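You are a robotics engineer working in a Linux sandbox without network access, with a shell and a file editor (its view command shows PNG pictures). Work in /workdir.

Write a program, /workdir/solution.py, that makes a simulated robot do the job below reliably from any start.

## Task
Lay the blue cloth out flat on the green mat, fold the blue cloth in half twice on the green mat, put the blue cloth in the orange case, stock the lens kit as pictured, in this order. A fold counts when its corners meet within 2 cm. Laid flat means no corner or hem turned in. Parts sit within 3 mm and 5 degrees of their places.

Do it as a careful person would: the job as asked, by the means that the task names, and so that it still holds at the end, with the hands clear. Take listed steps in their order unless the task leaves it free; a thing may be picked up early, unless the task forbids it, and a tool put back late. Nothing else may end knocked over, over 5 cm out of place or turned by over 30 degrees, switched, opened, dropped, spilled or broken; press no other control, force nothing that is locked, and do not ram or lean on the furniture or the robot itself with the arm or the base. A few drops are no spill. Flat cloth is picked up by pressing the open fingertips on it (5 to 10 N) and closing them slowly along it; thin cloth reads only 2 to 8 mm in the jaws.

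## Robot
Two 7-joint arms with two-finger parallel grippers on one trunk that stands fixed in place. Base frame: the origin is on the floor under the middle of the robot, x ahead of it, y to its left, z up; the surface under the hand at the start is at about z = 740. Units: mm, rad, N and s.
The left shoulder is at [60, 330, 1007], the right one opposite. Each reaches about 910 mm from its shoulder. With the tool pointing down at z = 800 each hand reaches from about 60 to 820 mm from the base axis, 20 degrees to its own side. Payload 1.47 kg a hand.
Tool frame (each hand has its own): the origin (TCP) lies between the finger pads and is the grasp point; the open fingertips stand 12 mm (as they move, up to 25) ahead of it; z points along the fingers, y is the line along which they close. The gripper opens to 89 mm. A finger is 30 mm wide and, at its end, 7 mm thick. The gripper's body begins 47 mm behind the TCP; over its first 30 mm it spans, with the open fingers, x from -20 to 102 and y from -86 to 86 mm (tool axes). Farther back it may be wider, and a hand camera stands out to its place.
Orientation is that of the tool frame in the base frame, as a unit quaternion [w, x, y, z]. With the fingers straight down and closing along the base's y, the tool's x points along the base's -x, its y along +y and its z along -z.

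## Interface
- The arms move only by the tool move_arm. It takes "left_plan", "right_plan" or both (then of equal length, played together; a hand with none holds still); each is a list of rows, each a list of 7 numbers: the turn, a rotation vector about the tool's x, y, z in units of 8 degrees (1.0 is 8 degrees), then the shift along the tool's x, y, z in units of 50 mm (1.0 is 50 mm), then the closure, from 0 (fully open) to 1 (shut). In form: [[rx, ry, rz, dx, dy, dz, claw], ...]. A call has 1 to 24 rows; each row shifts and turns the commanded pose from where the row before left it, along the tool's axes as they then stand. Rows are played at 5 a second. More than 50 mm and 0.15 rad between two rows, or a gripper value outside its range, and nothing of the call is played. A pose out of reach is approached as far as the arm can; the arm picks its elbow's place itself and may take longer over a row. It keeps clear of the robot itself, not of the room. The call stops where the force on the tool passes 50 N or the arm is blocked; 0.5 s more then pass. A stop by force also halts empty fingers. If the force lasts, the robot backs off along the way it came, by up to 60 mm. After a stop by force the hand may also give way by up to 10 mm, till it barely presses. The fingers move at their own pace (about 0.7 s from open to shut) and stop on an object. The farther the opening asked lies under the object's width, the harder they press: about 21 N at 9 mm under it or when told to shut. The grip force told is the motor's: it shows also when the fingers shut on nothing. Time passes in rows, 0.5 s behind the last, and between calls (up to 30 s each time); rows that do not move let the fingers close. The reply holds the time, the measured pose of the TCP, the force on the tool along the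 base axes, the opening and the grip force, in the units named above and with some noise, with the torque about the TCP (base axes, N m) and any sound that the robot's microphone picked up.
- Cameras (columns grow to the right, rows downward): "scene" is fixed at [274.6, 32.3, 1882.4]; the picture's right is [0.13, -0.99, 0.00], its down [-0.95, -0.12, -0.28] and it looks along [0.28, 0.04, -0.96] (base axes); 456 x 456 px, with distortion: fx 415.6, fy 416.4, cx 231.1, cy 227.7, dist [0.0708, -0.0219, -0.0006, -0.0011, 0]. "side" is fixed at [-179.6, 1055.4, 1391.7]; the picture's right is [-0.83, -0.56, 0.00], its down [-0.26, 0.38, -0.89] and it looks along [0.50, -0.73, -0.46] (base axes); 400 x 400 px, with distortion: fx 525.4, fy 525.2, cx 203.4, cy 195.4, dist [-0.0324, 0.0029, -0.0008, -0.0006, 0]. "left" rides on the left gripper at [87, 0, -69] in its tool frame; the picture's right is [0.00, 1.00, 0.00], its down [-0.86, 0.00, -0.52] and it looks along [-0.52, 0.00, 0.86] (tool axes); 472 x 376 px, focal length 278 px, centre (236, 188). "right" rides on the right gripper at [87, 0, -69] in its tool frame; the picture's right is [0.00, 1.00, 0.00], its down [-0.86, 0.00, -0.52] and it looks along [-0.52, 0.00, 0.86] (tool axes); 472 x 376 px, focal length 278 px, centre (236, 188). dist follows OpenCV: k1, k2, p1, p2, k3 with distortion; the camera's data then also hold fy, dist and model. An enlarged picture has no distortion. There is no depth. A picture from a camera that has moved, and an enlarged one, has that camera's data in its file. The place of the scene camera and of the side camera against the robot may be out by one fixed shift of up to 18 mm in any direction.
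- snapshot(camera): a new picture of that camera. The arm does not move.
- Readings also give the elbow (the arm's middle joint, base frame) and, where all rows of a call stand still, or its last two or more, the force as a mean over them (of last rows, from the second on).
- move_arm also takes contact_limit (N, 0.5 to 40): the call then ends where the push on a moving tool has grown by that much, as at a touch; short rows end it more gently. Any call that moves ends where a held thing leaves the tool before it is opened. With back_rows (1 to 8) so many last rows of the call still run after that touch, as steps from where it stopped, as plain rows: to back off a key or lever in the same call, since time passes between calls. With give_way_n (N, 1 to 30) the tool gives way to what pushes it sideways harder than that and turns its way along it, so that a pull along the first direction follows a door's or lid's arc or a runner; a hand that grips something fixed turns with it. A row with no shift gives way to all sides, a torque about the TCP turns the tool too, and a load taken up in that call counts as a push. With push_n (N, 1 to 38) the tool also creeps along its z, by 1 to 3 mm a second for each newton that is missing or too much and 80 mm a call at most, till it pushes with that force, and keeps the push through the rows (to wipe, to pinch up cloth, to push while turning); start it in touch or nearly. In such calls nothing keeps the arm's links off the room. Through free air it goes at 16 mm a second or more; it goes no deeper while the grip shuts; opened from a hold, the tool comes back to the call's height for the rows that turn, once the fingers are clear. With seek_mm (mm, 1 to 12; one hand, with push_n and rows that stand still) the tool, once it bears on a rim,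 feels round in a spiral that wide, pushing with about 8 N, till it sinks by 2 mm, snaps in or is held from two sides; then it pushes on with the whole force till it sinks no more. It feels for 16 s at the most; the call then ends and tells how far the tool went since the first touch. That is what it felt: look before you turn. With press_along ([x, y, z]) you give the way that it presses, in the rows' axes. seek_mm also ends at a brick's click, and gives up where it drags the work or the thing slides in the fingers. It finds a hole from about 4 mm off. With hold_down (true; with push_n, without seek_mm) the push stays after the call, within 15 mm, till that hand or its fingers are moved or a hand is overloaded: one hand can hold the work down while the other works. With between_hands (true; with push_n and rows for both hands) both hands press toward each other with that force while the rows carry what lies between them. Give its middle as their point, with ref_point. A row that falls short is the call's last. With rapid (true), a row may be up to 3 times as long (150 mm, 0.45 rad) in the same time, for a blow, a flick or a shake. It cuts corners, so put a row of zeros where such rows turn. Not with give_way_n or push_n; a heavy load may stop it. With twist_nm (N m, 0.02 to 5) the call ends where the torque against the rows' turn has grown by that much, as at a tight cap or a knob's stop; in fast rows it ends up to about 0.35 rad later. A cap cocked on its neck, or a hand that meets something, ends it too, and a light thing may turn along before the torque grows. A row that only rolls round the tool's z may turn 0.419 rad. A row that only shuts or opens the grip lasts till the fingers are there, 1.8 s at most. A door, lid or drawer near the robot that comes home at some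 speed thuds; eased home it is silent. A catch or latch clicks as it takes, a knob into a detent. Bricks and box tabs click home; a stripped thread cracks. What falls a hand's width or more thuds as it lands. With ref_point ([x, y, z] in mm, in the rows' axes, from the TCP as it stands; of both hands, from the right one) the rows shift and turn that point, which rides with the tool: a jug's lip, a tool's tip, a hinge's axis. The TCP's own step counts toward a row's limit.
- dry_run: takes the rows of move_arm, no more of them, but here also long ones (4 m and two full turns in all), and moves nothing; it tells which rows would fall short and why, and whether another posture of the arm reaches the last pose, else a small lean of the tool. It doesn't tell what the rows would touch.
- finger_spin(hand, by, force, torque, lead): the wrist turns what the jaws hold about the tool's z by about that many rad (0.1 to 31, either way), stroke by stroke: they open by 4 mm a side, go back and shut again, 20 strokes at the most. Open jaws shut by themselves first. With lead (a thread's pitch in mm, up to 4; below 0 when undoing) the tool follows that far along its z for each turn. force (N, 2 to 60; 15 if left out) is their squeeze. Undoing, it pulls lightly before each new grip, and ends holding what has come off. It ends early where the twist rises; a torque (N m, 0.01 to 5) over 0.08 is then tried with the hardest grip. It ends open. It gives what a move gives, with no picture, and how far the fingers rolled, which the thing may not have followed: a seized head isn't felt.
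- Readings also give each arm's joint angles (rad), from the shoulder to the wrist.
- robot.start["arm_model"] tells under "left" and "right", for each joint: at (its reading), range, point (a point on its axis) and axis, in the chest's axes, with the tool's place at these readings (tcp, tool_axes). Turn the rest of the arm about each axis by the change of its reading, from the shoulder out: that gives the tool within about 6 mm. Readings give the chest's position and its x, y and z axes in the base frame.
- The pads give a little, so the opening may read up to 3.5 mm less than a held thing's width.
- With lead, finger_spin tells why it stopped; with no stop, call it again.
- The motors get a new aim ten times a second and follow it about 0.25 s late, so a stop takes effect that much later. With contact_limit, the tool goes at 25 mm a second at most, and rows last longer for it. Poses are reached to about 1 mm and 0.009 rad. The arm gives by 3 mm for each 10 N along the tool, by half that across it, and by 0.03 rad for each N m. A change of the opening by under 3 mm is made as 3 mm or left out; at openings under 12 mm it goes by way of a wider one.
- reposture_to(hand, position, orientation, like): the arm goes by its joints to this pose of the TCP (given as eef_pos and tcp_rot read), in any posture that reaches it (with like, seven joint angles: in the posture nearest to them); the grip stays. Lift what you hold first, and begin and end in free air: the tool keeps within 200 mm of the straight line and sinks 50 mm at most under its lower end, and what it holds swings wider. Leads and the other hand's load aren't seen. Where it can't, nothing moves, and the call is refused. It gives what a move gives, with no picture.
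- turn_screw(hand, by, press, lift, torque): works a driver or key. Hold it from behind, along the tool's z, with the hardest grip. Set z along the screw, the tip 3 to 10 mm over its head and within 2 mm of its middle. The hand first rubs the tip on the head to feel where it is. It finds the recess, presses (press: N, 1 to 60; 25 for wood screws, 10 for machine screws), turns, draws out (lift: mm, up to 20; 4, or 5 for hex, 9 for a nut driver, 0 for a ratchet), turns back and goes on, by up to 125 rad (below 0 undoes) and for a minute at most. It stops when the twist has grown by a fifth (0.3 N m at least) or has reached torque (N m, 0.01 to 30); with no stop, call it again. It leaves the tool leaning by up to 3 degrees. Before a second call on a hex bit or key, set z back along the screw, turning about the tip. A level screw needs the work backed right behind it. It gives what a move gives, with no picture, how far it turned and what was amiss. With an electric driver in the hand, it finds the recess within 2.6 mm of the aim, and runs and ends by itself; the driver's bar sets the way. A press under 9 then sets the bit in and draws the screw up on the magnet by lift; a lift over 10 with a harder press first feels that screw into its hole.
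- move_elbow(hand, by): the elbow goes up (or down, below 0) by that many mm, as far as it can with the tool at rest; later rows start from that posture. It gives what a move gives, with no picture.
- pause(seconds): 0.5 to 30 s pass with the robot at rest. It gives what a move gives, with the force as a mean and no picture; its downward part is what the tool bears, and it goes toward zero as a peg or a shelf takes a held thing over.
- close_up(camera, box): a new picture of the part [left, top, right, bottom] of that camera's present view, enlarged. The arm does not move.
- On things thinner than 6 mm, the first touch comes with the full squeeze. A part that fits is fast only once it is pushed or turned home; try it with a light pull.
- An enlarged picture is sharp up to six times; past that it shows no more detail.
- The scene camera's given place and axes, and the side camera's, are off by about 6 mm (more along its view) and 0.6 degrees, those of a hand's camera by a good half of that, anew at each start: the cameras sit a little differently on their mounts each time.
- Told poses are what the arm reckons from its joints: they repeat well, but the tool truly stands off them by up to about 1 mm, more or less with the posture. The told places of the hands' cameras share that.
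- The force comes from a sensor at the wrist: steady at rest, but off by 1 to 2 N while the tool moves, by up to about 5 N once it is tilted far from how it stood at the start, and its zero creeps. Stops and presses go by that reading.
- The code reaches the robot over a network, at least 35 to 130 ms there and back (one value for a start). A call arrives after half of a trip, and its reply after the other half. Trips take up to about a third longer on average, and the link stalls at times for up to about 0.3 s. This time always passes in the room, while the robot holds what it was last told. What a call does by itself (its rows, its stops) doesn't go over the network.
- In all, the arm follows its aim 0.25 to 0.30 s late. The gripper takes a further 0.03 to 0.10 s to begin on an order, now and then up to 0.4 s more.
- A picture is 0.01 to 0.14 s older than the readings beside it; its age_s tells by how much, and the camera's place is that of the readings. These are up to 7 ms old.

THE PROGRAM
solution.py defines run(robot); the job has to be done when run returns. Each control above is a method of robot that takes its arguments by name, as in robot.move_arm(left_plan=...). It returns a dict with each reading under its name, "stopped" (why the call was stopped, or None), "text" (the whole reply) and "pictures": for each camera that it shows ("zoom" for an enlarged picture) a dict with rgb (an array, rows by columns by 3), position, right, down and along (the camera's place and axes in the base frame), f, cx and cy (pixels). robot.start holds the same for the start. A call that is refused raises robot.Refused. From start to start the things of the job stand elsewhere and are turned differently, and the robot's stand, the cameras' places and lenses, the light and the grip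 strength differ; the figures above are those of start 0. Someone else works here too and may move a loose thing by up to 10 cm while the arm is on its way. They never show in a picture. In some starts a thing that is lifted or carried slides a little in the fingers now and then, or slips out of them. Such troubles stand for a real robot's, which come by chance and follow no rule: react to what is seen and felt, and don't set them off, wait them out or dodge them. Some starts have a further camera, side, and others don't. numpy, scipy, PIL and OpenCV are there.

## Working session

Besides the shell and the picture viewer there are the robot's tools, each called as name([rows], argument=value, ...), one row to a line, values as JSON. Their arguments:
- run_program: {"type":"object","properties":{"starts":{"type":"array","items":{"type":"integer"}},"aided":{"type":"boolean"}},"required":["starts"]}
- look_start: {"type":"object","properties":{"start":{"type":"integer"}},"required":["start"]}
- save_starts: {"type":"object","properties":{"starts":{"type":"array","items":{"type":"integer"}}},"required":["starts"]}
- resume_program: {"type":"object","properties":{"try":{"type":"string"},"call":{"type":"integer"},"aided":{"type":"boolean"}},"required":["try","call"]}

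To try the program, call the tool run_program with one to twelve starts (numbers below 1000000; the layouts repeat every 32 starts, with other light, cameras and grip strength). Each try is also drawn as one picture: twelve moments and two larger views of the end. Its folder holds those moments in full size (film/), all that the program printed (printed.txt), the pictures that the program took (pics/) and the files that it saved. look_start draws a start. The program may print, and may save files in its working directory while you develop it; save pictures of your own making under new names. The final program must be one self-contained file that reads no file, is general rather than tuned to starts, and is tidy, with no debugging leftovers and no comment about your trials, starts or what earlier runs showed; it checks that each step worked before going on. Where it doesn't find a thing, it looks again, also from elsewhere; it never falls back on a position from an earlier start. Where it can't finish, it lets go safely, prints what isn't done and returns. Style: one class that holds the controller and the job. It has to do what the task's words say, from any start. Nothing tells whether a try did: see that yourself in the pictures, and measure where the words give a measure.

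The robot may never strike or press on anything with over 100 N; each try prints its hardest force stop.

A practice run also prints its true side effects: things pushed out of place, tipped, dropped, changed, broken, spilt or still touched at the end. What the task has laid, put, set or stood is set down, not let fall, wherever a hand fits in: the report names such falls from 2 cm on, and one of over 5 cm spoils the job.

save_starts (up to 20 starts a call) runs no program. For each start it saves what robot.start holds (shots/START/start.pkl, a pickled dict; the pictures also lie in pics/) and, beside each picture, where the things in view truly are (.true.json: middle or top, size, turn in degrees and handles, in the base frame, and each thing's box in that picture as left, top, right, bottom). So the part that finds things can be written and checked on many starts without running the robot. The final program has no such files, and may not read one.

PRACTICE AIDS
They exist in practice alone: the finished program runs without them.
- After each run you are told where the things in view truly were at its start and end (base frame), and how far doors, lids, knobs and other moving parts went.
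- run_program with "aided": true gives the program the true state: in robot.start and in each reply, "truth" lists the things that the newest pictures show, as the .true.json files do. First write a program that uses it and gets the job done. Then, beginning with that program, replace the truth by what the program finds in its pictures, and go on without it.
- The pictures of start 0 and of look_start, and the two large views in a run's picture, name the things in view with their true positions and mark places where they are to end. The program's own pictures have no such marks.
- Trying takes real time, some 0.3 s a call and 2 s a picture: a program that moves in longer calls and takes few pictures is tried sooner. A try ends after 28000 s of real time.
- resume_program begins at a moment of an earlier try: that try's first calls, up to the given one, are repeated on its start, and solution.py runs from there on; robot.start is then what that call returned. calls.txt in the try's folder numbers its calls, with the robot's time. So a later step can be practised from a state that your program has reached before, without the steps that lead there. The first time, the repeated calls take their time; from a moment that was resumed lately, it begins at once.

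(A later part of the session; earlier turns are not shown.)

```bash
cd /workdir && cat tools/dev.py tools/lib.py
```

```text
# ---- development harness
import time as _time
np.set_printoptions(precision=1,suppress=True,linewidth=220)
def _rect(c,size,yaw): return Frame(np.array(c[:2],float),yaw).corners(size[0]/2,size[1]/2)
class Dev(Job):
    def __init__(s,robot):
        super().__init__(robot); s.f=open('log.txt','w'); s.T={}; s.n=0; s.shots=0; s.t0=_time.time(); s.upd(robot.start)
        if 'left_eef_pos' not in s.state: s.act('pause',seconds=.5)
        for h in HANDS:
            if s.width(h)<12: s.opening[h]=0
            elif s.width(h)<85: s.opening[h]=s.width(h)
    def upd(s,r):
        for x in r.get('truth',[]) or []: s.T[x['name']]=x
    def log(s,*a): print(*a,file=s.f,flush=True)
    def act(s,control,**k):
        r=super().act(control,**k); s.n+=1; s.upd(r)
        import sys; fr=sys._getframe(1); names=[]
        while fr and len(names)<9:
            if fr.f_code.co_name not in('<lambda>','play','travel','act','run','<module>','<listcomp>','<dictcomp>') and 'self' in fr.f_locals and isinstance(fr.f_locals['self'],Job): names.append(fr.f_code.co_name)
            fr=fr.f_back
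        if control=='pause': pass
        elif 'left_eef_pos' in r:
            hs=[h for h in HANDS if h+'_plan' in k or k.get('hand')==h]
            s.log(s.n,'t%.0f'%r['time'],'<'.join(names[:3]),*['%s%s F%s w%.1f q%s'%(h[0].upper(),np.round(np.r_[tip_of(s.pose(h))-[0,0,740],s.pose(h)[3:]]).astype(int).tolist(),np.round(r[h+'_contact_force']).astype(int).tolist(),r[h+'_width'],np.round(r[h+'_joint angles'],1)[[0,1,2,4,6]].tolist()) for h in hs],(r['stopped'] or '')[:100],*__import__('re').findall(r'[^\n.]*short[^\n]{0,140}',r['text'])[:1])
        else:
            c=[x for x in r.get('truth',[]) or [] if x['name']=='blue cloth']
            s.log(s.n,control,*([np.array(c[0]['own_corners']).astype(int).tolist(),c[0]['lies_open'],c[0]['top_z']] if c else []))
        return r
    def sink(s,part,yaw,tilt):
        t=s.T[part.name]; g=s.pose('right')[:3]+13*s.axes('right')[:,2]; c=s.T['lens kit case']; F=Frame(g[:2],yaw)
        s.log('## inhand',part.name,F.local(t['centre']),'z %.1f'%(t['foot_top_z'][0]+part.grip_height-g[2]),'tilt',t['tilt'],'hole err',F.local(s.hole(part))-F.local(Frame(np.array(c['centre'][:2]),c['yaw']).at(HOLE_ROW,part.hole)))
        n=s.n
        try: super().sink(part,yaw,tilt)
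        finally: s.taps.append((s.n-n)//2); s.log('## taps',(s.n-n)//2)
    taps=[]
    story=[]
    def tell(s,t): s.log('## TELL',t); s.story.append('!')
    def note(s,*a):
        if isinstance(a[0],str) and a[0] in [p.name for p in PARTS]: t=s.T.get(a[0]); a=a+(('TRUE',t['centre'],t['tilt'],t['yaw']) if t else ())
        elif isinstance(a[0],str): s.story.append('%s%d'%(a[0][0],a[1])+''.join('/%.0f'%x for x in a[2:]))
        s.log('## note',*[round(x,2) if isinstance(x,float) else x for x in a])
    def look_at_cloth(s):
        if s.state['time']>getattr(s,'limit',1e9) or (_time.time()-s.t0>getattr(s,'wall',1e9) and 's' not in s.story): raise TimeoutError
        cl=super().look_at_cloth(); t=s.T.get('blue cloth')
        if t:
            g=tgaps(s); b=cl.box(); s.last=(t['lies_open'],g)
            s.log('## LOOK open %.2f gaps'%t['lies_open'],g,'sides',sides(cl),'gap %.0f'%gaps(border(b,30),cl.outline).max(),'area %.2f'%(cl.area/9e4),'top',t['top_z']-740)
            s.story.append('%d'%(t['lies_open']*100) if g[1]>45 else '[%d]'%g[1] if g[-1]>70 else '[[%d]]'%g[-1])
            if g[1]<45:
                F=cl.frame(s.SLANT); C=np.array(t['own_corners']); s.log('## corners',np.round(np.c_[F.local(C),C[:,2]-740]).astype(int).tolist(),F,'case',s.compartment().local(F.centre))
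            if g[1]<45: s.keep('fold',cl=cl.outline,truth=dict(t),pics=s.zoomed(cl) if g[-1]<70 else None)
        else:
            b=cl.box(); G=gaps(border(b,30),cl.outline).max(); S=sorted(sides(cl)); s.log('## LOOK sides',S,'gap %.0f'%G,'area %.2f'%(cl.area/9e4))
            s.story.append('[%dx%d,%d]'%(*S,G) if 135<S[0]<170 and G<35 else '%d'%(cl.area/900))
        return cl
    def rel(s,F):
        r=rel(s,F); s.story.append(r)
        if getattr(s,'pics',0): side(s)
        return r
    def zoomed(s,cl):
        if not getattr(s,'zooms',0): return None
        out=[]; c=np.array(s.T['blue cloth']['own_corners']).mean(0); mid=cl.box().mean(0); hand='left' if mid[1]>max(s.case.centre[1]+110,-150) else 'right'
        def grab(box): p=s.shoot(hand,box); out.append(dict({k:p[k] for k in ('rgb','position','right','down','along','f','cx','cy')},cam=s.cameras[hand]))
        def box(point,h,half):
            lens=s.robot.start['pictures'][hand]; half=np.array(half); size=np.array(lens['rgb'].shape[1::-1])
            ray=(([*point,TABLE+h]-s.pose(hand)[:3])@s.axes(hand)-CAMERA_IN_TOOL)@CAMERA_AXES; m=np.clip(size/2+lens['f']*ray[:2]/ray[2],half,size-half); return [*(m-half),*(m+half)]
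        try:
            o=unit(c[:2]-mid); s.opening[hand]=89; yaw=nearest(bearing(-o),azimuth(hand,c))
            s.travel({hand:s.way_to(hand,camera_pose(mid+30*o,260,yaw,24))},45); grab(box(mid,6,(130,104))); grab(box(c[:2]-15*o,6,(50,40)))
            s.travel({hand:s.way_to(hand,camera_pose(c[:2]+60*o,190,yaw,35))},45); grab(box(c[:2]-15*o,6,(60,48)))
        except Exception as e: s.log('## zoom',repr(e))
        return out
    kept=[]
    def keep(s,name,**k):
        import pickle; s.kept.append((name,s.n,k)); pickle.dump(s.kept,open('kept.pkl','wb'))
    def save(s,name,im): s.shots+=1; cv2.imwrite('v%02d_%d_%s.jpg'%(s.shots,s.n,name),im)
    def show(s,cl,name):
        im=cl.plan.rgb[:,:,::-1].copy(); im=np.clip(im*(150/max(np.percentile(im,90),1)),0,255).astype(np.uint8)
        P=lambda p:tuple(int(round(v)) for v in cl.plan.pixels(p))
        if 'blue cloth' in s.T:
            for t in s.T['blue cloth']['own_corners']: cv2.circle(im,P(t),6,(255,255,255),1)
        if s.work: cv2.polylines(im,[np.array([P(p) for p in s.work.corners(150,150)])],True,(90,90,90),1)
        H,W=im.shape[:2]; im=np.ascontiguousarray(im.transpose(1,0,2)[::-1,::-1])
        if 'blue cloth' in s.T: cv2.putText(im,'%.2f'%s.T['blue cloth']['lies_open'],(5,W-10),cv2.FONT_HERSHEY_SIMPLEX,1,(255,255,255),2)
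        s.save(name,im)
    def true_layout(s):
        T=s.T; m=T['green mat']; M=_rect(m['top'],m['size'],m['yaw']); c=T['lens kit case']; s.case=Frame(np.array(c['centre'][:2]),c['yaw'])
        s.front,s.right_edge,s.left_edge=M[:,0].min(),M[:,1].min(),M[:,1].max()
        l=T.get('leaflet',{'centre':[m['top'][0]+205,m['top'][1]-200],'size':[420,193],'yaw':-90})
        s.obstacles=np.vstack([border(_rect(l['centre'],l['size'],l['yaw']),30),border(s.case.corners(*CASE_HALF),20)])
        s.parts={p:np.array(T[p.name]['centre'][:2]) for p in PARTS if p.name in T}
        s.work=s.choose_work_place(); s.brink=s.choose_brink(); s.log('work',s.work,s.brink)
_dev=[]
_init=Cloth.__init__
def _traced(self,*a,**k):
    _init(self,*a,**k)
    if _dev:
        import sys; _dev[0].show(self,sys._getframe(2).f_code.co_name[:12])
Cloth.__init__=_traced
def dev(robot):
    j=Dev(robot); _dev.append(j); return j
def resumed(robot):
    j=dev(robot); j.cameras={h:(np.zeros(6),np.array([92.,120,95])) for h in HANDS}; j.act('snapshot',camera='scene'); j.true_layout()
    for h in HANDS: robot.start.setdefault('pictures',{}).setdefault(h,j.act('snapshot',camera=h)['pictures'][h])
    return j

def _story(name,letter):
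    old=getattr(Job,name)
    def new(s,*a,**k):
        if hasattr(s,'story'): s.story.append(letter); s.log('## '+name)
        return old(s,*a,**k)
    setattr(Job,name,new)
for _n,_l in dict(draw_out='D',lay_away='A',lay_toward='T',drag='g',stretch='x',widen='W',fold_once='F',fold_again='G',put_in_case='C',take_easy_posture='e',set_down='m',seat='s',stand_up='U').items(): _story(_n,_l)
def guarded(j,f):
    try: f()
    except Exception as e:
        import traceback; j.log(traceback.format_exc()); j.story.append(repr(e))
    print(' '.join(j.story),'%.0fs'%(_time.time()-j.t0))
def verdict(j):
    j.park(*HANDS); j.act('snapshot',camera='scene'); c=j.T['lens kit case']; C=Frame(np.array(c['centre'][:2]),c['yaw'])
    R=[(np.round(C.local(j.T[p.name]['centre'])-[HOLE_ROW,p.hole]).astype(int).tolist(),int(j.T[p.name]['foot_top_z'][0]-740),j.T[p.name]['tilt']) for p in PARTS if p.name in j.T]; j.log('## parts',R)
    j.story.append('ok%d/%d gap%d t%d'%(sum(np.hypot(*a)<3.1 and z<7 and t<5 for a,z,t in R),len(R),tgaps(j)[-1],j.state['time']))

_hang=Job.hang
def _hang2(s,st):
    r=_hang(s,st)
    if getattr(s,'peek',0): s.act('snapshot',camera='scene')
    return r
Job.hang=_hang2
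def tgaps(j):
    C=np.array(j.T['blue cloth']['own_corners']); return sorted(int(np.linalg.norm(C[a]-C[b])) for a in range(4) for b in range(a))
def sides(cl): b=cl.box(); return np.round([dist(b[0],b[1]),dist(b[1],b[2])]).tolist()
def side(j): j.act('close_up',camera='side',box=getattr(j,"sb",[20,110,220,310]))
def cl_loc(j,name,F):
    j.act('snapshot',camera='scene'); C=np.array(j.T['blue cloth']['own_corners']); L=np.c_[F.local(C),C[:,2]-740]
    j.log('##',name,np.round(L-[*L.mean(0)[:2],0]).astype(int).tolist(),'mean',L.mean(0)[:2].round(),'max',tgaps(j)[-1],'top',j.T['blue cloth']['top_z']-740); return tgaps(j)[-1]
def dry_path(j,hand,poses):
    p,ax=j.pose(hand)[:3],j.axes(hand); rows=[]
    for P in poses:
        new=tool_axes(*P[3:]); rows.append(j.row(hand,Rotation.from_matrix(ax.T@new).as_rotvec(),ax.T@(P[:3]-p))); p,ax=P[:3],new
    return j.robot.dry_run(**{hand+'_plan':rows})
def slide_test(j,tilt,depth,stations,way,hand='right',pics=False,lean=0):
    cloth=j.look_at_cloth(); piece=cloth.frame(j.spine_side); j.park('left')
    j.move(right=j.way_to(hand,tip_pose(piece.at(30,0),130,piece.angle+90,tilt))); below=j.cloth_below(hand)
    spine=piece.at(below.edge(piece,0,FAR,0),np.mean([below.edge(piece,1,sign,30) for sign in (1,-1)]))
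    g=[cl_loc(j,'before',piece)]; j.scoop(hand,spine,-piece.ahead,depth,tilt); g.append(cl_loc(j,'scooped',piece))
    if pics: side(j)
    for a,s,h,*r in stations:
        j.move(step=15,right=tip_pose(way.at(a,s),h,way.angle+90,tilt,*r)); g.append(cl_loc(j,'at %d'%a,way))
        if pics: side(j)
    j.slip_off(hand); j.put_cloth_down(); g.append(cl_loc(j,'free',way)); j.story.append(str(g))
    if pics: side(j)
    j.cloth_place=way.at(a-50,s); j.spine_side=way.angle
def rel(j,F):
    j.act('snapshot',camera='scene'); L=F.local(np.array(j.T['blue cloth']['own_corners']))
    return '(%d,%d|%d)'%(*np.round((L[1]+L[2]-L[0]-L[3])/2),tgaps(j)[-1])
def slide_rel(j,tilt,depth,moves,hand='right'):
    cloth=j.look_at_cloth(); piece=cloth.frame(j.spine_side); j.park('left')
    j.move(right=j.way_to(hand,tip_pose(piece.at(30,0),130,piece.angle+90,tilt))); below=j.cloth_below(hand)
    spine=piece.at(below.edge(piece,0,FAR,0),np.mean([below.edge(piece,1,sign,30) for sign in (1,-1)]))
    g=[rel(j,piece)]; j.scoop(hand,spine,-piece.ahead,depth,tilt); g.append('s'+rel(j,piece)); p=spine-depth*piece.ahead; F=Frame(p,-90)
    for legs in moves:
        j.move(step=15,right=[tip_pose(F.at(a,s),h,t,tilt) for a,s,h,t in legs]); g.append(rel(j,Frame(p,legs[-1][3]-90)))
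    j.slip_off(hand); j.put_cloth_down(); g.append('f'+rel(j,F)); j.log('## RES',tilt,depth,*g)
    j.cloth_place=F.at(legs[-1][0]-50,legs[-1][1]); j.spine_side=-90
def corner_carry(j,dest,side_,L=None,pics=True):
    B=j.brink; j.clamp_overhang(side_); g=[cl_loc(j,'clamped',B)]; P=Frame(B.at(1,side_),0); d=np.array([1,-1])/2**.5
    def R(F,u,h,t,r=33): return tip_pose(F.at(*(u*d)),h,F.angle-90,t,r)
    j.move(step=15,right=[R(P,0,25,0),R(P,40,100,20),R(P,110,180,35,20),R(P,150,240,40,15)]); g.append(cl_loc(j,'hang',B)); side(j)
    j.move(step=25,right=R(dest,185,240,40,15)); side(j)
    j.move(step=15,right=[R(dest,185,195,40,15),R(dest,130,160,35,22)]); side(j)
    j.move(step=15,right=[R(dest,60,95,20,30),R(dest,15,35,5),R(dest,0,12,0)]); g.append(cl_loc(j,'laid',B)); side(j)
    j.slip_off('right'); j.put_cloth_down(); g.append(cl_loc(j,'free',B)); side(j); j.story.append(str(g)); j.cloth_place=dest.at(70,-70); j.look_at_cloth()
def tow(start,angle,h0,pts,L=114):
    out=[]; p=np.array([*start,h0],float)
    for q in pts:
        q=np.array(q,float); n=int(np.linalg.norm(q-p)/14)+1; d=(q-p)/n; leg=[]
        for i in range(n):
            p=p+d; angle+=np.degrees(d[:2]@heading(angle+90)/L); leg.append((p[:2],p[2],angle))
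        out.append(leg)
    return out
def tow_rel(j,tilt,depth,pts,hand='right',L=114,pics=False):
    cloth=j.look_at_cloth(); piece=cloth.frame(j.spine_side); j.park('left')
    j.move(right=j.way_to(hand,tip_pose(piece.at(30,0),130,piece.angle+90,tilt))); below=j.cloth_below(hand)
    spine=piece.at(below.edge(piece,0,FAR,0),np.mean([below.edge(piece,1,sign,30) for sign in (1,-1)]))
    g=[rel(j,piece)]; j.scoop(hand,spine,-piece.ahead,depth,tilt); g.append('s'+rel(j,piece)); p=spine-depth*piece.ahead
    for leg in tow(p,piece.angle,25,pts,L):
        j.move(step=16,right=[tip_pose(q,h,a+90,tilt) for q,h,a in leg]); F=Frame(leg[-1][0],leg[-1][2]); g.append('%d'%F.angle+rel(j,F)+'%d'%F.local(np.array(j.T['blue cloth']['own_corners']).mean(0))[1])
        if pics: side(j)
    j.slip_off(hand); j.put_cloth_down(); g.append('f'+rel(j,F)); j.log('## RES',tilt,depth,*g)
    if pics: side(j)
    j.cloth_place=F.at(-50,0); j.spine_side=F.angle
```

```bash
cd /workdir && cat src/i_fold.py
```

```text
    # ------------------------------------------------------------------------------ folding

    def toe_pose(self, ahead, side, height):
        """The pose at the brink for the open right hand, leaning toward the table, with its lower fingertip at that place."""
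        forward, up = self.TOE_SPAN / 2 * heading(self.TOE_LEAN)
        return rolled_pose(self.brink.at(ahead + forward, side), height + up, 0, self.TOE_LEAN, -90)

    def feel_brink(self):
        """Find the table's front edge with a fingertip."""
        side = 15 - CLOTH_SIDE / 2
        self.opening["right"] = self.TOE_SPAN
        self.park("left")
        self.move(step=30, right=self.way_to("right", self.toe_pose(-35, side, -26)))
        goal = self.toe_pose(20, side, -26)
        if not self.feel("right", goal, 2.5, step=4):
            raise Trouble("the fingertip did not meet the table's edge")
        self.brink = Frame(self.brink.at(18 + self.pose("right")[0] - goal[0], 0), 0)
        self.move(step=30, right=[self.toe_pose(-25, side, height) for height in (-26, 130)])

    def clamp_overhang(self, side):
        """Slip the right hand's lower finger under the cloth that overhangs the brink, and shut the upper one on it."""
        self.opening["right"] = self.TOE_SPAN
        self.move(right=self.way_to("right", self.toe_pose(-35, side, 10)))
        self.move(step=10, right=[self.toe_pose(ahead, side, -30) for ahead in (-35, -2)])
        self.move(step=5, right=[self.toe_pose(-2, side, -5), self.toe_pose(1, side, 3)])
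        rows = []
        for opening in np.linspace(self.TOE_SPAN, 0, 11)[1:]:
            self.opening["right"] = opening
            rows.append(self.row("right", shift=(0, self.TOE_SPAN / 20, 0)))
        self.play({"right": rows + [self.row("right")] * 3})
        self.note("clamp", 10 * self.width("right"))
        if not self.BOTH_HEMS[0] < self.width("right") < self.BOTH_HEMS[1]:
            self.opening["right"] = self.TOE_SPAN
            self.move(step=10, right=[self.toe_pose(1, side, 3), self.toe_pose(-45, side, -8)])
            raise Trouble("the fingers did not get both corners flat")

    def scoop(self, hand, edge, inward, depth, tilt=0):
        """Take an edge of the cloth: one finger presses that far inside it, and the other sweeps the edge up to it."""
        span = depth + 10
        yaw = nearest(bearing(inward) + 90, 0, 180)
        pose = tip_pose(edge + (depth - span / 2) * inward, 0, yaw, tilt, 4 * np.sign(heading(yaw + 90) @ inward))
        self.pinch(span, 25, span / 2 * inward, **{hand: pose})

    def fold_once(self, cloth):
        """Lift the flat cloth by its middle line, and lay it down with one end of its hems over the table's edge."""
        square, sides, poses = cloth.frame(self.work.angle), {hand: 128 * left for hand, left in SIDE.items()}, {}
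        self.opening.update({hand: FULL_OPENING for hand in HANDS})
        self.move(**{hand: self.way_to(hand, self.reaching(hand, square.at(0, side), 150, square.angle + 90))
                     for hand, side in sides.items()})
        for hand, side in sides.items():
            below = self.cloth_below(hand)
            far, near = (below.edge(square, 0, sign, side - 8 * SIDE[hand]) for sign in (FAR, NEAR))
            hem = below.edge(square, 1, SIDE[hand], 0)
            if abs(far + near) > 30 or abs(hem - side) > 40:
                raise Trouble("the cloth does not lie where it did")
            # At the right end the top layer is kept a little short, because the clamp draws it out.
            middle = ((far + near) / 2 if abs(far - near - CLOTH_SIDE) < 8 else 0) - 2 * (hand == "right")
            poses[hand] = self.reaching(hand, square.at(middle, hem - 22 * SIDE[hand]), 0, square.angle + 90)
        self.pinch(**poses)
        sides = {hand: left * dist(*map(tip_of, poses.values())) / 2 for hand, left in SIDE.items()}
        self.move(step=20, **{hand: self.raised(hand, 150) for hand in HANDS})
        self.carry(self.brink, sides, [(-25, 160, 0), (-25, 75, 0)], 25)
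        self.carry(self.strip_place(self.brink), sides, [(60, 70, 20), (102, 52, 30), (134, 18, 32)], 15)
        self.cloth_place = self.brink.at(80, 0)
        self.slip_off(*HANDS)

    def measure_strip(self, cloth):
        """The middle of the once folded cloth's crease, facing away from its hems, and how far its ends lie from there."""
        rough = cloth.frame(self.SLANT)
        hem = [rough.at(cloth.edge(rough, 0, NEAR, side), side) for side in (-120, 120)]
        self.move(left=self.way_to("left", tip_pose(rough.at(50, 0), 150, rough.angle)))
        below = self.cloth_below("left")
        crease = [rough.at(below.edge(rough, 0, FAR, side), side) for side in (-90, 90)]
        strip = Frame(np.mean(crease, 0), bearing(hem[1] - hem[0]) - 90)
        right, left = (below.edge(strip, 1, sign, -100) for sign in (-1, 1))
        if (abs(left - right - CLOTH_SIDE) > 14 or dist(strip.at(-CLOTH_SIDE / 4, 0), rough.centre) > 25
                or abs((crease[1] - crease[0]) @ strip.ahead) > 14):
            raise Trouble("the cloth does not lie where it did")
        strip = Frame(strip.at(0, (left + right) / 2), strip.angle)
        return strip, (right - left) / 2, below.edge(strip, 1, -1, -25)

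    def fold_again(self, cloth):
        """Take the folded cloth's right end by both its corners, and turn it over onto the left end."""
        strip, hem_end, crease_end = self.measure_strip(cloth)
        overhang, side = self.brink.local(strip.at(-CLOTH_SIDE / 2, hem_end))
        self.note(strip, hem_end, crease_end, overhang)
        if not -42 < overhang < -13:
            raise Trouble("the corner does not lie just over the table's edge")
        self.move(left=self.way_to("left", self.reaching("left", strip.at(30, -60), 190, strip.angle)))
        self.clamp_overhang(side + 9)
        tilt = self.lean_for("left", strip.angle, strip.at(-20, crease_end), strip.at(-20, -crease_end))[0]
        self.scoop("left", strip.at(-20, crease_end), strip.left, 30, tilt)
        corner, crease = strip.local(self.brink.at(1, side + 9)), np.array([-20, crease_end + 30])
        facing = next((facing for facing in (strip.angle, 0, 10) if reach_margin(
            "right", rolled_pose(strip.at(*corner * [1, -1]), 14, facing, self.TOE_LEAN, 90)) > 20), 20)
        # The share of the way, the height, the right wrist's roll and the left hand's lean. The top half is laid
        # a little toward the hems, because towing draws it back.
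        stations = [(0.02, 25, -75, 0), (0.16, 65, -40, 0), (0.32, 90, -15, 5), (0.5, 100, 0, 10),
                    (0.68, 85, 20, 20), (0.85, 55, 55, 28), (0.97, 28, 80, 30), (1.012, 14, 90, 30)]
        self.move(step=15,
                  right=[rolled_pose(strip.at(*corner * [1, 1 - 2 * share] - [3 * share, 0]), height, share * facing, self.TOE_LEAN, turn)
                         for share, height, turn, _ in stations],
                  left=[tip_pose(strip.at(*crease * [1, 1 - 2 * share]), height, strip.angle, tilt, -lean)
                        for share, height, _, lean in stations])
        self.check_hold(*HANDS)
        self.cloth_place, self.spine_side = strip.at(-CLOTH_SIDE / 4, CLOTH_SIDE / 4), strip.angle - 90
        self.slip_off(*HANDS)

    def tow(self, start, tilt):
        """Tow the cloth a first stretch, see how far askew it trails, and steer it into the case accordingly."""
        def follow(course):
            self.move(step=16, right=[tip_pose(place.centre, height, place.angle + 90, tilt) for place, height in course])
            self.check_hold("right")

        stretch = [(place, min(37 + 12 * index, height)) for index, (place, height) in enumerate(self.course(start, self.CRAB)[:8])]
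        follow(stretch)
        here = stretch[-1][0]
        tail = self.cloth_below("right").farthest(-heading(here.angle + self.CRAB))
        crab = np.clip(nearest(bearing(here.centre - tail) - here.angle, 0), -10, 30)
        self.note("krab", crab)
        follow(self.course(here, 0.8 * crab))

    def put_in_case(self, cloth, setbacks):
        """Tow the folded cloth by its closed corner over the case's rim and down into its compartment.

        Pulled along that diagonal, all four layers trail alike and their corners stay together.
        """
        piece = cloth.frame(self.spine_side)
        self.park("left")
        self.search_case([self.overview("right", self.case.centre[1])])
        corner = Frame(piece.at(CLOTH_SIDE / 4, CLOTH_SIDE / 4), piece.angle + 45)
        course = self.course(Frame(corner.at(-self.BITE, 0), corner.angle), 2 * self.CRAB)
        tilt = next((tilt for tilt in range(0, 40, 4) if all(
            reach_margin("right", tip_pose(place.centre, height, place.angle + 90, tilt)) > 25 for place, height in course)), 40)
        self.move(right=self.way_to("right", tip_pose(piece.at(20, 20), 130, corner.angle + 90, tilt)))
        below = self.cloth_below("right")
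        if dist(below.frame(piece.angle).centre, piece.centre) > 15:
            raise Trouble("the cloth does not lie where it did")
        corner = Frame(piece.at(below.edge(piece, 0, FAR, 40), below.edge(piece, 1, 1, 40)), corner.angle)
        self.scoop("right", corner.centre, -corner.ahead, self.BITE, tilt)
        if self.width("right") < self.ALL_LAYERS and setbacks < 2:
            raise Trouble("the fingers did not get all the layers")
        self.tow(Frame(corner.at(-self.BITE, 0), corner.angle), tilt)
        self.cloth_place, self.spine_side = self.compartment().centre, self.compartment().angle
        self.slip_off("right")

    def lies_on_mat(self, cloth):
        x, y = cloth.outline.T
        return x.min() > self.front + 3 and y.max() < self.left_edge - 3 and self.case.outside(cloth.outline, *CASE_HALF).min() > 0

    def lies_in_case(self, cloth):
        return self.compartment().outside(cloth.outline, 100, 100).max() < 0

    def corner_gap(self, cloth):
        """How far apart the twice folded cloth's corners show. A top corner that strays is first slid back to the others."""
        piece, hand = cloth.frame(self.spine_side), self.hand_for(cloth.centre)
        corner = Frame(piece.at(-60, -60), piece.angle + 225)
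        for nudges_left in (2, 1, 0):
            tips = self.look_closely(hand, corner, corner.ahead).tips()
            top, gap = tips[0], pdist(tips).max()
            below = [tip for tip in tips if dist(tip, top) > 3.5]
            shift = np.sum([tip - top for tip in below], 0) / (len(below) + 0.5)
            self.note("~", gap, np.linalg.norm(shift))
            if gap < 10 or np.linalg.norm(shift) < 4.5 or not nudges_left:
                return gap
            self.slide({hand: (top - 18 * corner.ahead, shift, nearest(corner.angle + 90, azimuth(hand, top), 180))})

    def sound_folds(self, cloth, folds, leeway):
        """How many of the folds that were made show with their corners together."""
        on_mat = self.case.outside(cloth.outline, *CASE_HALF).min() > 0
        if folds == 2 and (on_mat or self.lies_in_case(cloth)) and cloth.is_quartered(7 * on_mat + leeway):
            return 2 * (self.corner_gap(cloth) < 16 + leeway / 2)
        return int(folds > 0 and on_mat and cloth.is_halved())

    def pack_cloth(self):
        """Look at the cloth and take it one step further, till it lies folded in the case. A poor fold is made anew."""
        folds, refolds, setbacks, done = 0, 0, 0, []
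        for _ in range(200):
            try:
                cloth = self.look_at_cloth()
                made, folds = folds, self.sound_folds(cloth, folds, refolds)
                if folds == 2 and self.lies_in_case(cloth):
                    return
                if made and not folds:
                    self.tell("The cloth does not lie neatly folded: it is opened again.")
                    refolds, done = refolds + (not setbacks), ["stuck"]
                    piece = cloth.frame(self.work.angle)
                    outward = unit(piece.left - piece.ahead)
                    self.corner_grip = cloth.farthest(outward) - 52 * outward, -outward
                if setbacks > 2:
                    folds, done = 0, ["stuck"]
                if folds == 2:
                    self.put_in_case(cloth, setbacks)
                elif folds == 1:
                    folds = 2
                    self.fold_again(cloth)
                elif cloth.is_flat(min(done.count("smoothed"), 5)) and self.lies_on_mat(cloth) and setbacks < 3:
                    folds, done = 1, []
                    self.fold_once(cloth)
                else:
                    go = self.open_cloth(cloth, done)
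                    done = [] if go == "gathered" else done + [go]
                setbacks = 0
            except Trouble as trouble:
                self.tell(f"Handling the cloth: {trouble}.")
                setbacks += 1
                if setbacks > 9:
                    raise
            self.free_hands()
        raise Trouble("the cloth did not get folded and into the case")

    # ------------------------------------------------------------------------------ the whole job

    def prepare(self):
        """Get to know the cameras and the table, and clear the room that the cloth needs."""
        for hand in HANDS:
            self.take_easy_posture(hand)
        for hand in HANDS:
            self.calibrate(hand)
        cloth = self.survey()
        self.cloth_place, self.work, self.brink = cloth.centre, self.choose_work_place(), self.choose_brink()
        self.make_room(cloth)
        self.feel_brink()

    def inspect(self):
        """Look into the case once more, and seat again what does not sit in its hole."""
        for _ in range(2):
            view = self.look_down("right", self.case.at(HOLE_ROW, 0), 330, azimuth("right", self.case.centre))
            loose = [part for part in PARTS if not self.is_seated(part, view)]
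            if not loose:
                break
            self.stock(loose)
        self.cloth_place = self.compartment().centre
        cloth = self.look_at_cloth()
        if not (cloth.is_quartered(12) and self.lies_in_case(cloth)):
            raise Trouble("the cloth no longer lies folded in the case")

    def run(self):
        steps = [("clearing room for the cloth", self.prepare), ("laying out, folding and packing the cloth", self.pack_cloth),
                 ("stocking the lens kit", self.stock), ("the last check", self.inspect)]
        try:
            while steps:
                steps[0][1]()
                del steps[0]
            print("The cloth lies folded in the case, and the lens kit is stocked.")
        except Trouble as trouble:
            print(f"Stopped because {trouble}. Not done: {'; '.join(name for name, _ in steps)}.")
        self.withdraw()

    def withdraw(self):
        """Lower whatever a hand still holds till it rests, let go, and take the hands clear."""
        for hand in HANDS:
            with suppress(Trouble):
                pose = self.pose(hand)
                if self.opening[hand] == 0 and self.width(hand) > 0.7:
                    self.feel(hand, lifted(pose, TABLE - tip_of(pose)[2]), 3)
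                    self.set_jaws(**{hand: min(self.width(hand) + 25, FULL_OPENING)})
        for hand in HANDS:
            with suppress(Trouble):
                self.park(hand)
```

```bash
cd /workdir && cat src/a_head.py
```

```text
"""Lay the cloth flat, fold it twice, put it in the case and stock the lens kit.

Lengths are in mm and angles in degrees, in the robot's base frame. A hand's pose is the array
[x, y, z, yaw, tilt, roll]: yaw is the bearing of the tool's x axis (the camera's side), tilt leans
the fingers toward that side, and roll leans them to the left of it.
"""
from contextlib import suppress
from copy import copy
from dataclasses import dataclass
from functools import partial

import cv2
import numpy as np
from scipy.interpolate import CubicHermiteSpline
from scipy.ndimage import gaussian_filter, gaussian_filter1d, map_coordinates, maximum_filter1d
from scipy.optimize import least_squares
from scipy.spatial import KDTree
from scipy.spatial.distance import pdist
from scipy.spatial.transform import Rotation

HANDS = ("left", "right")
SIDE = {"left": 1, "right": -1}
SHOULDER = {"left": np.array([60.0, 330.0, 1007.0]), "right": np.array([60.0, -330.0, 1007.0])}
CAMERA_IN_TOOL = np.array([87.0, 0.0, -69.0])
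CAMERA_AXES = Rotation.from_euler("ZX", [90, -31.2], degrees=True).as_matrix()
FINGER_ROW = 242
FULL_OPENING = 89.0
TABLE = 740.0
CLOTH_SIDE = 300.0
HEM_LENGTH = 293.0
TRAIL = 114.0
NEAR, FAR = -1, 1


class Trouble(Exception):
    """A step did not work out."""


# ---------------------------------------------------------------------------------- geometry

def unit(v):
    return np.asarray(v, float) / np.linalg.norm(v)


def heading(angle):
    return np.array([np.cos(np.radians(angle)), np.sin(np.radians(angle))])


def bearing(v):
    return float(np.degrees(np.arctan2(v[1], v[0])))


def nearest(angle, target, period=360.0):
    """The angle that is equivalent to `angle` and nearest to `target`."""
    return target + (angle - target + period / 2) % period - period / 2


def perp(v):
    return np.array([-v[1], v[0]])


def dist(a, b):
    return float(np.linalg.norm(np.asarray(a)[:2] - np.asarray(b)[:2]))


def gaps(points, others):
    """The distance from each point to the nearest of the others."""
    return KDTree(others).query(points)[0]


def grid(middle, spans, steps):
    axes = [m + np.arange(-span, span + step / 2, step) for m, span, step in zip(middle, spans, steps)]
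    return np.stack(np.meshgrid(*axes), -1).reshape(-1, len(axes))


def border(polygon, count):
    """That many points along each side of a polygon."""
    return np.concatenate([np.linspace(a, b, count, endpoint=False) for a, b in zip(polygon, np.roll(polygon, -1, 0))])


@dataclass
class Frame:
    """A place on the table with a direction."""
    centre: np.ndarray
    angle: float

    @property
    def ahead(self):
        return heading(self.angle)

    @property
    def left(self):
        return heading(self.angle + 90)

    def at(self, ahead, left):
        return self.centre + np.multiply.outer(ahead, self.ahead) + np.multiply.outer(left, self.left)

    def local(self, points):
        return (np.asarray(points, float)[..., :2] - self.centre) @ np.column_stack([self.ahead, self.left])

    def corners(self, ahead, left):
        return np.array([self.at(i * ahead, j * left) for i, j in ((-1, -1), (1, -1), (1, 1), (-1, 1))])

    def outside(self, points, ahead, left):
        """How far points lie outside a rectangle round this place; below zero they lie inside."""
        beyond = np.abs(self.local(points)) - [ahead, left]
        return np.linalg.norm(np.maximum(beyond, 0), axis=-1) + np.minimum(beyond.max(-1), 0)


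def trailing(start, goal):
    """The places through which a hitch takes what trails behind it from one place to another without a skid."""
    tails = [place.at(-TRAIL, 0) for place in (start, goal)]
    track = CubicHermiteSpline([0, 1], tails, [0.8 * dist(*tails) * place.ahead for place in (start, goal)])
    places = [start]
    for share in np.linspace(0, 1, 400):
        angle = nearest(bearing(track(share, 1)), places[-1].angle)
        place = Frame(track(share) + TRAIL * heading(angle), angle)
        if dist(place.centre, places[-1].centre) > 11 or share == 1:
            places.append(place)
    return places


def azimuth(hand, point):
    return bearing(np.asarray(point)[:2] - SHOULDER[hand][:2])


def tool_axes(yaw, tilt, roll=0.0):
    return Rotation.from_euler("ZXY", [yaw, roll, -tilt], degrees=True).as_matrix() * [1, -1, -1]


def tool_angles(axes):
    yaw, roll, pitch = Rotation.from_matrix(axes * [1, -1, -1]).as_euler("ZXY", degrees=True)
    return yaw, -pitch, roll


def tip_in_tool(tilt):
    """Where the shut fingertips pinch: a leaning finger stands on its heel."""
    return np.array([-12.0 * np.clip(tilt / 8.0, -1, 1), 0.0, 25.0])


def tip_pose(point, height, yaw, tilt=0.0, roll=0.0):
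    """The pose that puts the shut fingertips `height` above a point of the table."""
    tip = np.array([point[0], point[1], TABLE + height])
    return np.array([*(tip - tool_axes(yaw, tilt, roll) @ tip_in_tool(tilt)), yaw, tilt, roll])


def grip_pose(point, height, yaw, tilt):
    """The pose that puts the middle of the pads `height` above a point of the table."""
    return np.array([*([point[0], point[1], TABLE + height] - 13.0 * tool_axes(yaw, tilt)[:, 2]), yaw, tilt, 0.0])


def rolled_pose(point, height, facing, lean, turn):
    """The pose for shut fingertips that lean toward `facing` and are rolled about themselves by `turn`."""
    axes = tool_axes(facing, lean) @ Rotation.from_euler("z", -turn, degrees=True).as_matrix()
    return np.array([*([point[0], point[1], TABLE + height] - 25.0 * axes[:, 2]), *tool_angles(axes)])


def lifted(pose, height):
    return pose + [0, 0, height, 0, 0, 0]


def tip_of(pose):
    return pose[:3] + tool_axes(*pose[3:]) @ tip_in_tool(pose[4])


def camera_pose(point, height, yaw, tilt):
    """The pose that puts the hand's camera `height` above a point of the table."""
    eye = np.array([point[0], point[1], TABLE + height])
    return np.array([*(eye - tool_axes(yaw, tilt) @ CAMERA_IN_TOOL), yaw, tilt, 0.0])


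def reach_margin(hand, pose):
    """How much farther the arm could stretch at this pose."""
    z = tool_axes(*pose[3:])[:, 2]
    flange = pose[:3] - 247.0 * z - SHOULDER[hand]
    along = flange @ z
    return 649.0 - np.hypot(np.linalg.norm(flange - along * z) - 76.0, along)


def within_reach(hand, pose):
    """A pose with the same fingertips, leant away from the shoulder if the reach asks for it."""
    tip, outward = tip_of(pose), heading(azimuth(hand, pose) - pose[3])
    for _ in range(14):
        if reach_margin(hand, pose) > 10:
            break
        pose = tip_pose(tip, tip[2] - TABLE, pose[3], *(pose[4:] + 2 * outward))
    return pose


# ---------------------------------------------------------------------------------- pictures

class View:
    """A picture with its camera.

    `mount` is the camera's true shift and turn from its told place, in its own axes, and `green`
    is the colour in which it sees the mat.
    """

    def __init__(self, picture, mount=np.zeros(6), green=np.full(3, 128.0)):
        self.rgb, self.green = picture["rgb"], green
        axes = Rotation.from_matrix(np.column_stack([picture["right"], picture["down"], picture["along"]]))
        self.eye = picture["position"] + axes.apply(mount[:3])
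        self.axes = (axes * Rotation.from_rotvec(mount[3:], degrees=True)).as_matrix()
        self.focal = float(picture["f"])
        self.centre = np.array([picture["cx"], picture["cy"]], float) - 0.5

    def project(self, points):
        local = (np.asarray(points, float) - self.eye) @ self.axes
        return local[..., :2] / np.maximum(local[..., 2:], 1.0) * self.focal + self.centre

    def on_level(self, pixels, z):
        """Where the rays through these pixels meet the level z."""
        flat = (np.asarray(pixels, float) - self.centre) / self.focal
        rays = np.concatenate([flat, np.ones_like(flat[..., :1])], -1) @ self.axes.T
        return self.eye[:2] + rays[..., :2] * (z - self.eye[2]) / np.minimum(rays[..., 2:], -1e-3)

    def shows(self, pixels):
        return ((pixels >= 1) & (pixels <= np.array(self.rgb.shape[1::-1]) - 2)).all(-1)

    def without_fingers(self):
        """The same view with the open fingers painted over in the mat's colour."""
        view = copy(self)
        view.rgb = self.rgb.copy()
        view.rgb[FINGER_ROW - 12:, :145] = view.rgb[FINGER_ROW - 12:, -145:] = self.green
        return view

    def plan(self, middle, half, z=TABLE + 1, step=1.0):
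        """The picture redrawn as a map of the level z."""
        origin = np.round(np.asarray(middle)[:2] - half)
        xs, ys = (o + np.arange(0, 2 * h, step) for o, h in zip(origin, np.broadcast_to(half, 2)))
        x, y = np.meshgrid(xs, ys)
        pixels = self.project(np.stack([x, y, np.full_like(x, z)], -1)).astype(np.float32)
        rgb = cv2.remap(self.rgb, pixels[..., 0], pixels[..., 1], cv2.INTER_LINEAR)
        return Plan(rgb, self.shows(pixels), origin, step, self.green)

    def likeliest(self, outlines):
        """The index of the outline whose strokes have most contrast across them."""
        middles, normals = crossings(self.project(outlines))
        light = np.log(cv2.GaussianBlur(self.rgb.astype(np.float32), (0, 0), 0.8) + 8)
        contrast = np.abs(sample(light, middles + 3 * normals) - sample(light, middles - 3 * normals)).mean(-1)
        return np.argmax(np.minimum(contrast, 0.7).mean(1))

    def fit(self, outline, guess, spread, reaches):
        """Adjust the parameters of an outline till its strokes lie on edges of the picture.

        Returns the parameters and the share of the strokes in view that found an edge.
        """
        image, found = cv2.GaussianBlur(self.rgb.astype(np.float32), (0, 0), 0.8), np.array(guess, float)
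        for reach in reaches:
            middles, normals = crossings(self.project(outline(found)))
            offsets = np.arange(-reach, reach + 0.1, 0.125)
            probes = middles[:, None] + offsets[:, None] * normals[:, None]
            change = np.linalg.norm(sample(image, probes + normals[:, None]) - sample(image, probes - normals[:, None]), axis=2)
            best = np.argmax(gaussian_filter1d(change, 3, axis=1) * (1 - 0.3 * (offsets / reach) ** 2), 1)
            edges, seen = middles + offsets[best, None] * normals, self.shows(middles)
            weights = seen * np.clip(change.max(1) / 12 - 0.3, 0, 1)

            def misses(parameters):
                return ((self.project(outline(parameters)).mean(1) - edges) * normals).sum(1)

            found = least_squares(lambda parameters: np.r_[weights * misses(parameters) / (reach / 5), (parameters - guess) / spread],
                                  found, loss="cauchy", x_scale=spread).x
        return found, ((np.abs(misses(found)) < reach / 2) & (weights > 0.2)).sum() / max(seen.sum(), 1)


def sample(image, pixels):
    """The picture's values at pixels of any shape."""
    layers = np.moveaxis(np.atleast_3d(image), -1, 0)
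    return np.stack([map_coordinates(layer, [pixels[..., 1], pixels[..., 0]], order=1, mode="nearest") for layer in layers], -1)


def mean_over(layer, zone):
    """The mean of a layer over a zone round each pixel."""
    return cv2.filter2D(layer.astype(np.float32), -1, (zone / zone.sum()).astype(np.float32))


def strokes(points):
    return np.stack([points[:-1], points[1:]], 1)


def crossings(ends):
    """The middles of strokes in a picture, and the directions across them."""
    normals = (ends[..., 1, :] - ends[..., 0, :]) @ [[0, 1], [-1, 0]]
    return ends.mean(-2), normals / np.linalg.norm(normals, axis=-1, keepdims=True)


def circle(centre, z, radius, count=48):
    rim = np.asarray(centre)[:2] + radius * heading(np.linspace(0, 360, count + 1)).T
    return np.column_stack([rim, np.full(count + 1, z)])


@dataclass
class Plan:
    """A map of a level: columns run along x and rows along y."""
    rgb: np.ndarray
    seen: np.ndarray
    origin: np.ndarray
    step: float
    green: np.ndarray

    def match(self, *colours):
        """How well each pixel has one of these colours, from 0 to 1."""
        r, g, b = np.moveaxis(np.log((cv2.GaussianBlur(self.rgb.astype(np.float32), (0, 0), 0.7) + 4) / (self.green + 4)), -1, 0)
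        tones = np.stack([r - g, b - g, (r + g + b) / 3], -1)
        miss = np.min([np.linalg.norm((tones - tone) / leeway, axis=-1) for tone, leeway in colours], 0)
        return (np.clip(3.2 - 2 * miss, 0, 1) * self.seen).astype(np.float32)

    def mean_round(self, layer, outer, inner=-1.0):
        """The mean of a layer over a disc or a ring round each pixel."""
        span = np.arange(-int(outer / self.step), int(outer / self.step) + 1) * self.step
        radius = np.hypot(*np.meshgrid(span, span))
        return mean_over(layer, (radius <= outer) & (radius > inner))

    def patches(self, mask, least):
        """The connected patches of a mask that cover at least that area, largest first."""
        count, labels, stats, _ = cv2.connectedComponentsWithStats(mask.astype(np.uint8))
        return [labels == label for label in 1 + np.argsort(-stats[1:, 4]) if stats[label, 4] * self.step ** 2 >= least]

    def points(self, mask):
        return self.world(np.argwhere(mask)[:, ::-1])

    def peak(self, score, possible=None):
        """The point with the highest score, among those that `possible` allows, and that score."""
        points = self.points(np.ones_like(self.seen))
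        score = score.ravel() * (possible(points) if possible else 1)
        return points[np.argmax(score)], float(score.max())

    def inside(self, polygon):
        corners = np.round(self.pixels(polygon)).astype(np.int32)
        return cv2.fillPoly(np.zeros(self.seen.shape, np.uint8), [corners], 1) > 0

    def world(self, pixels):
        return self.origin + self.step * np.asarray(pixels, float)

    def pixels(self, points):
        return (np.asarray(points, float)[..., :2] - self.origin) / self.step

    def sample(self, layer, points):
        at = np.round(self.pixels(points)).astype(int)
        return layer[np.clip(at[..., 1], 0, layer.shape[0] - 1), np.clip(at[..., 0], 0, layer.shape[1] - 1)]
```

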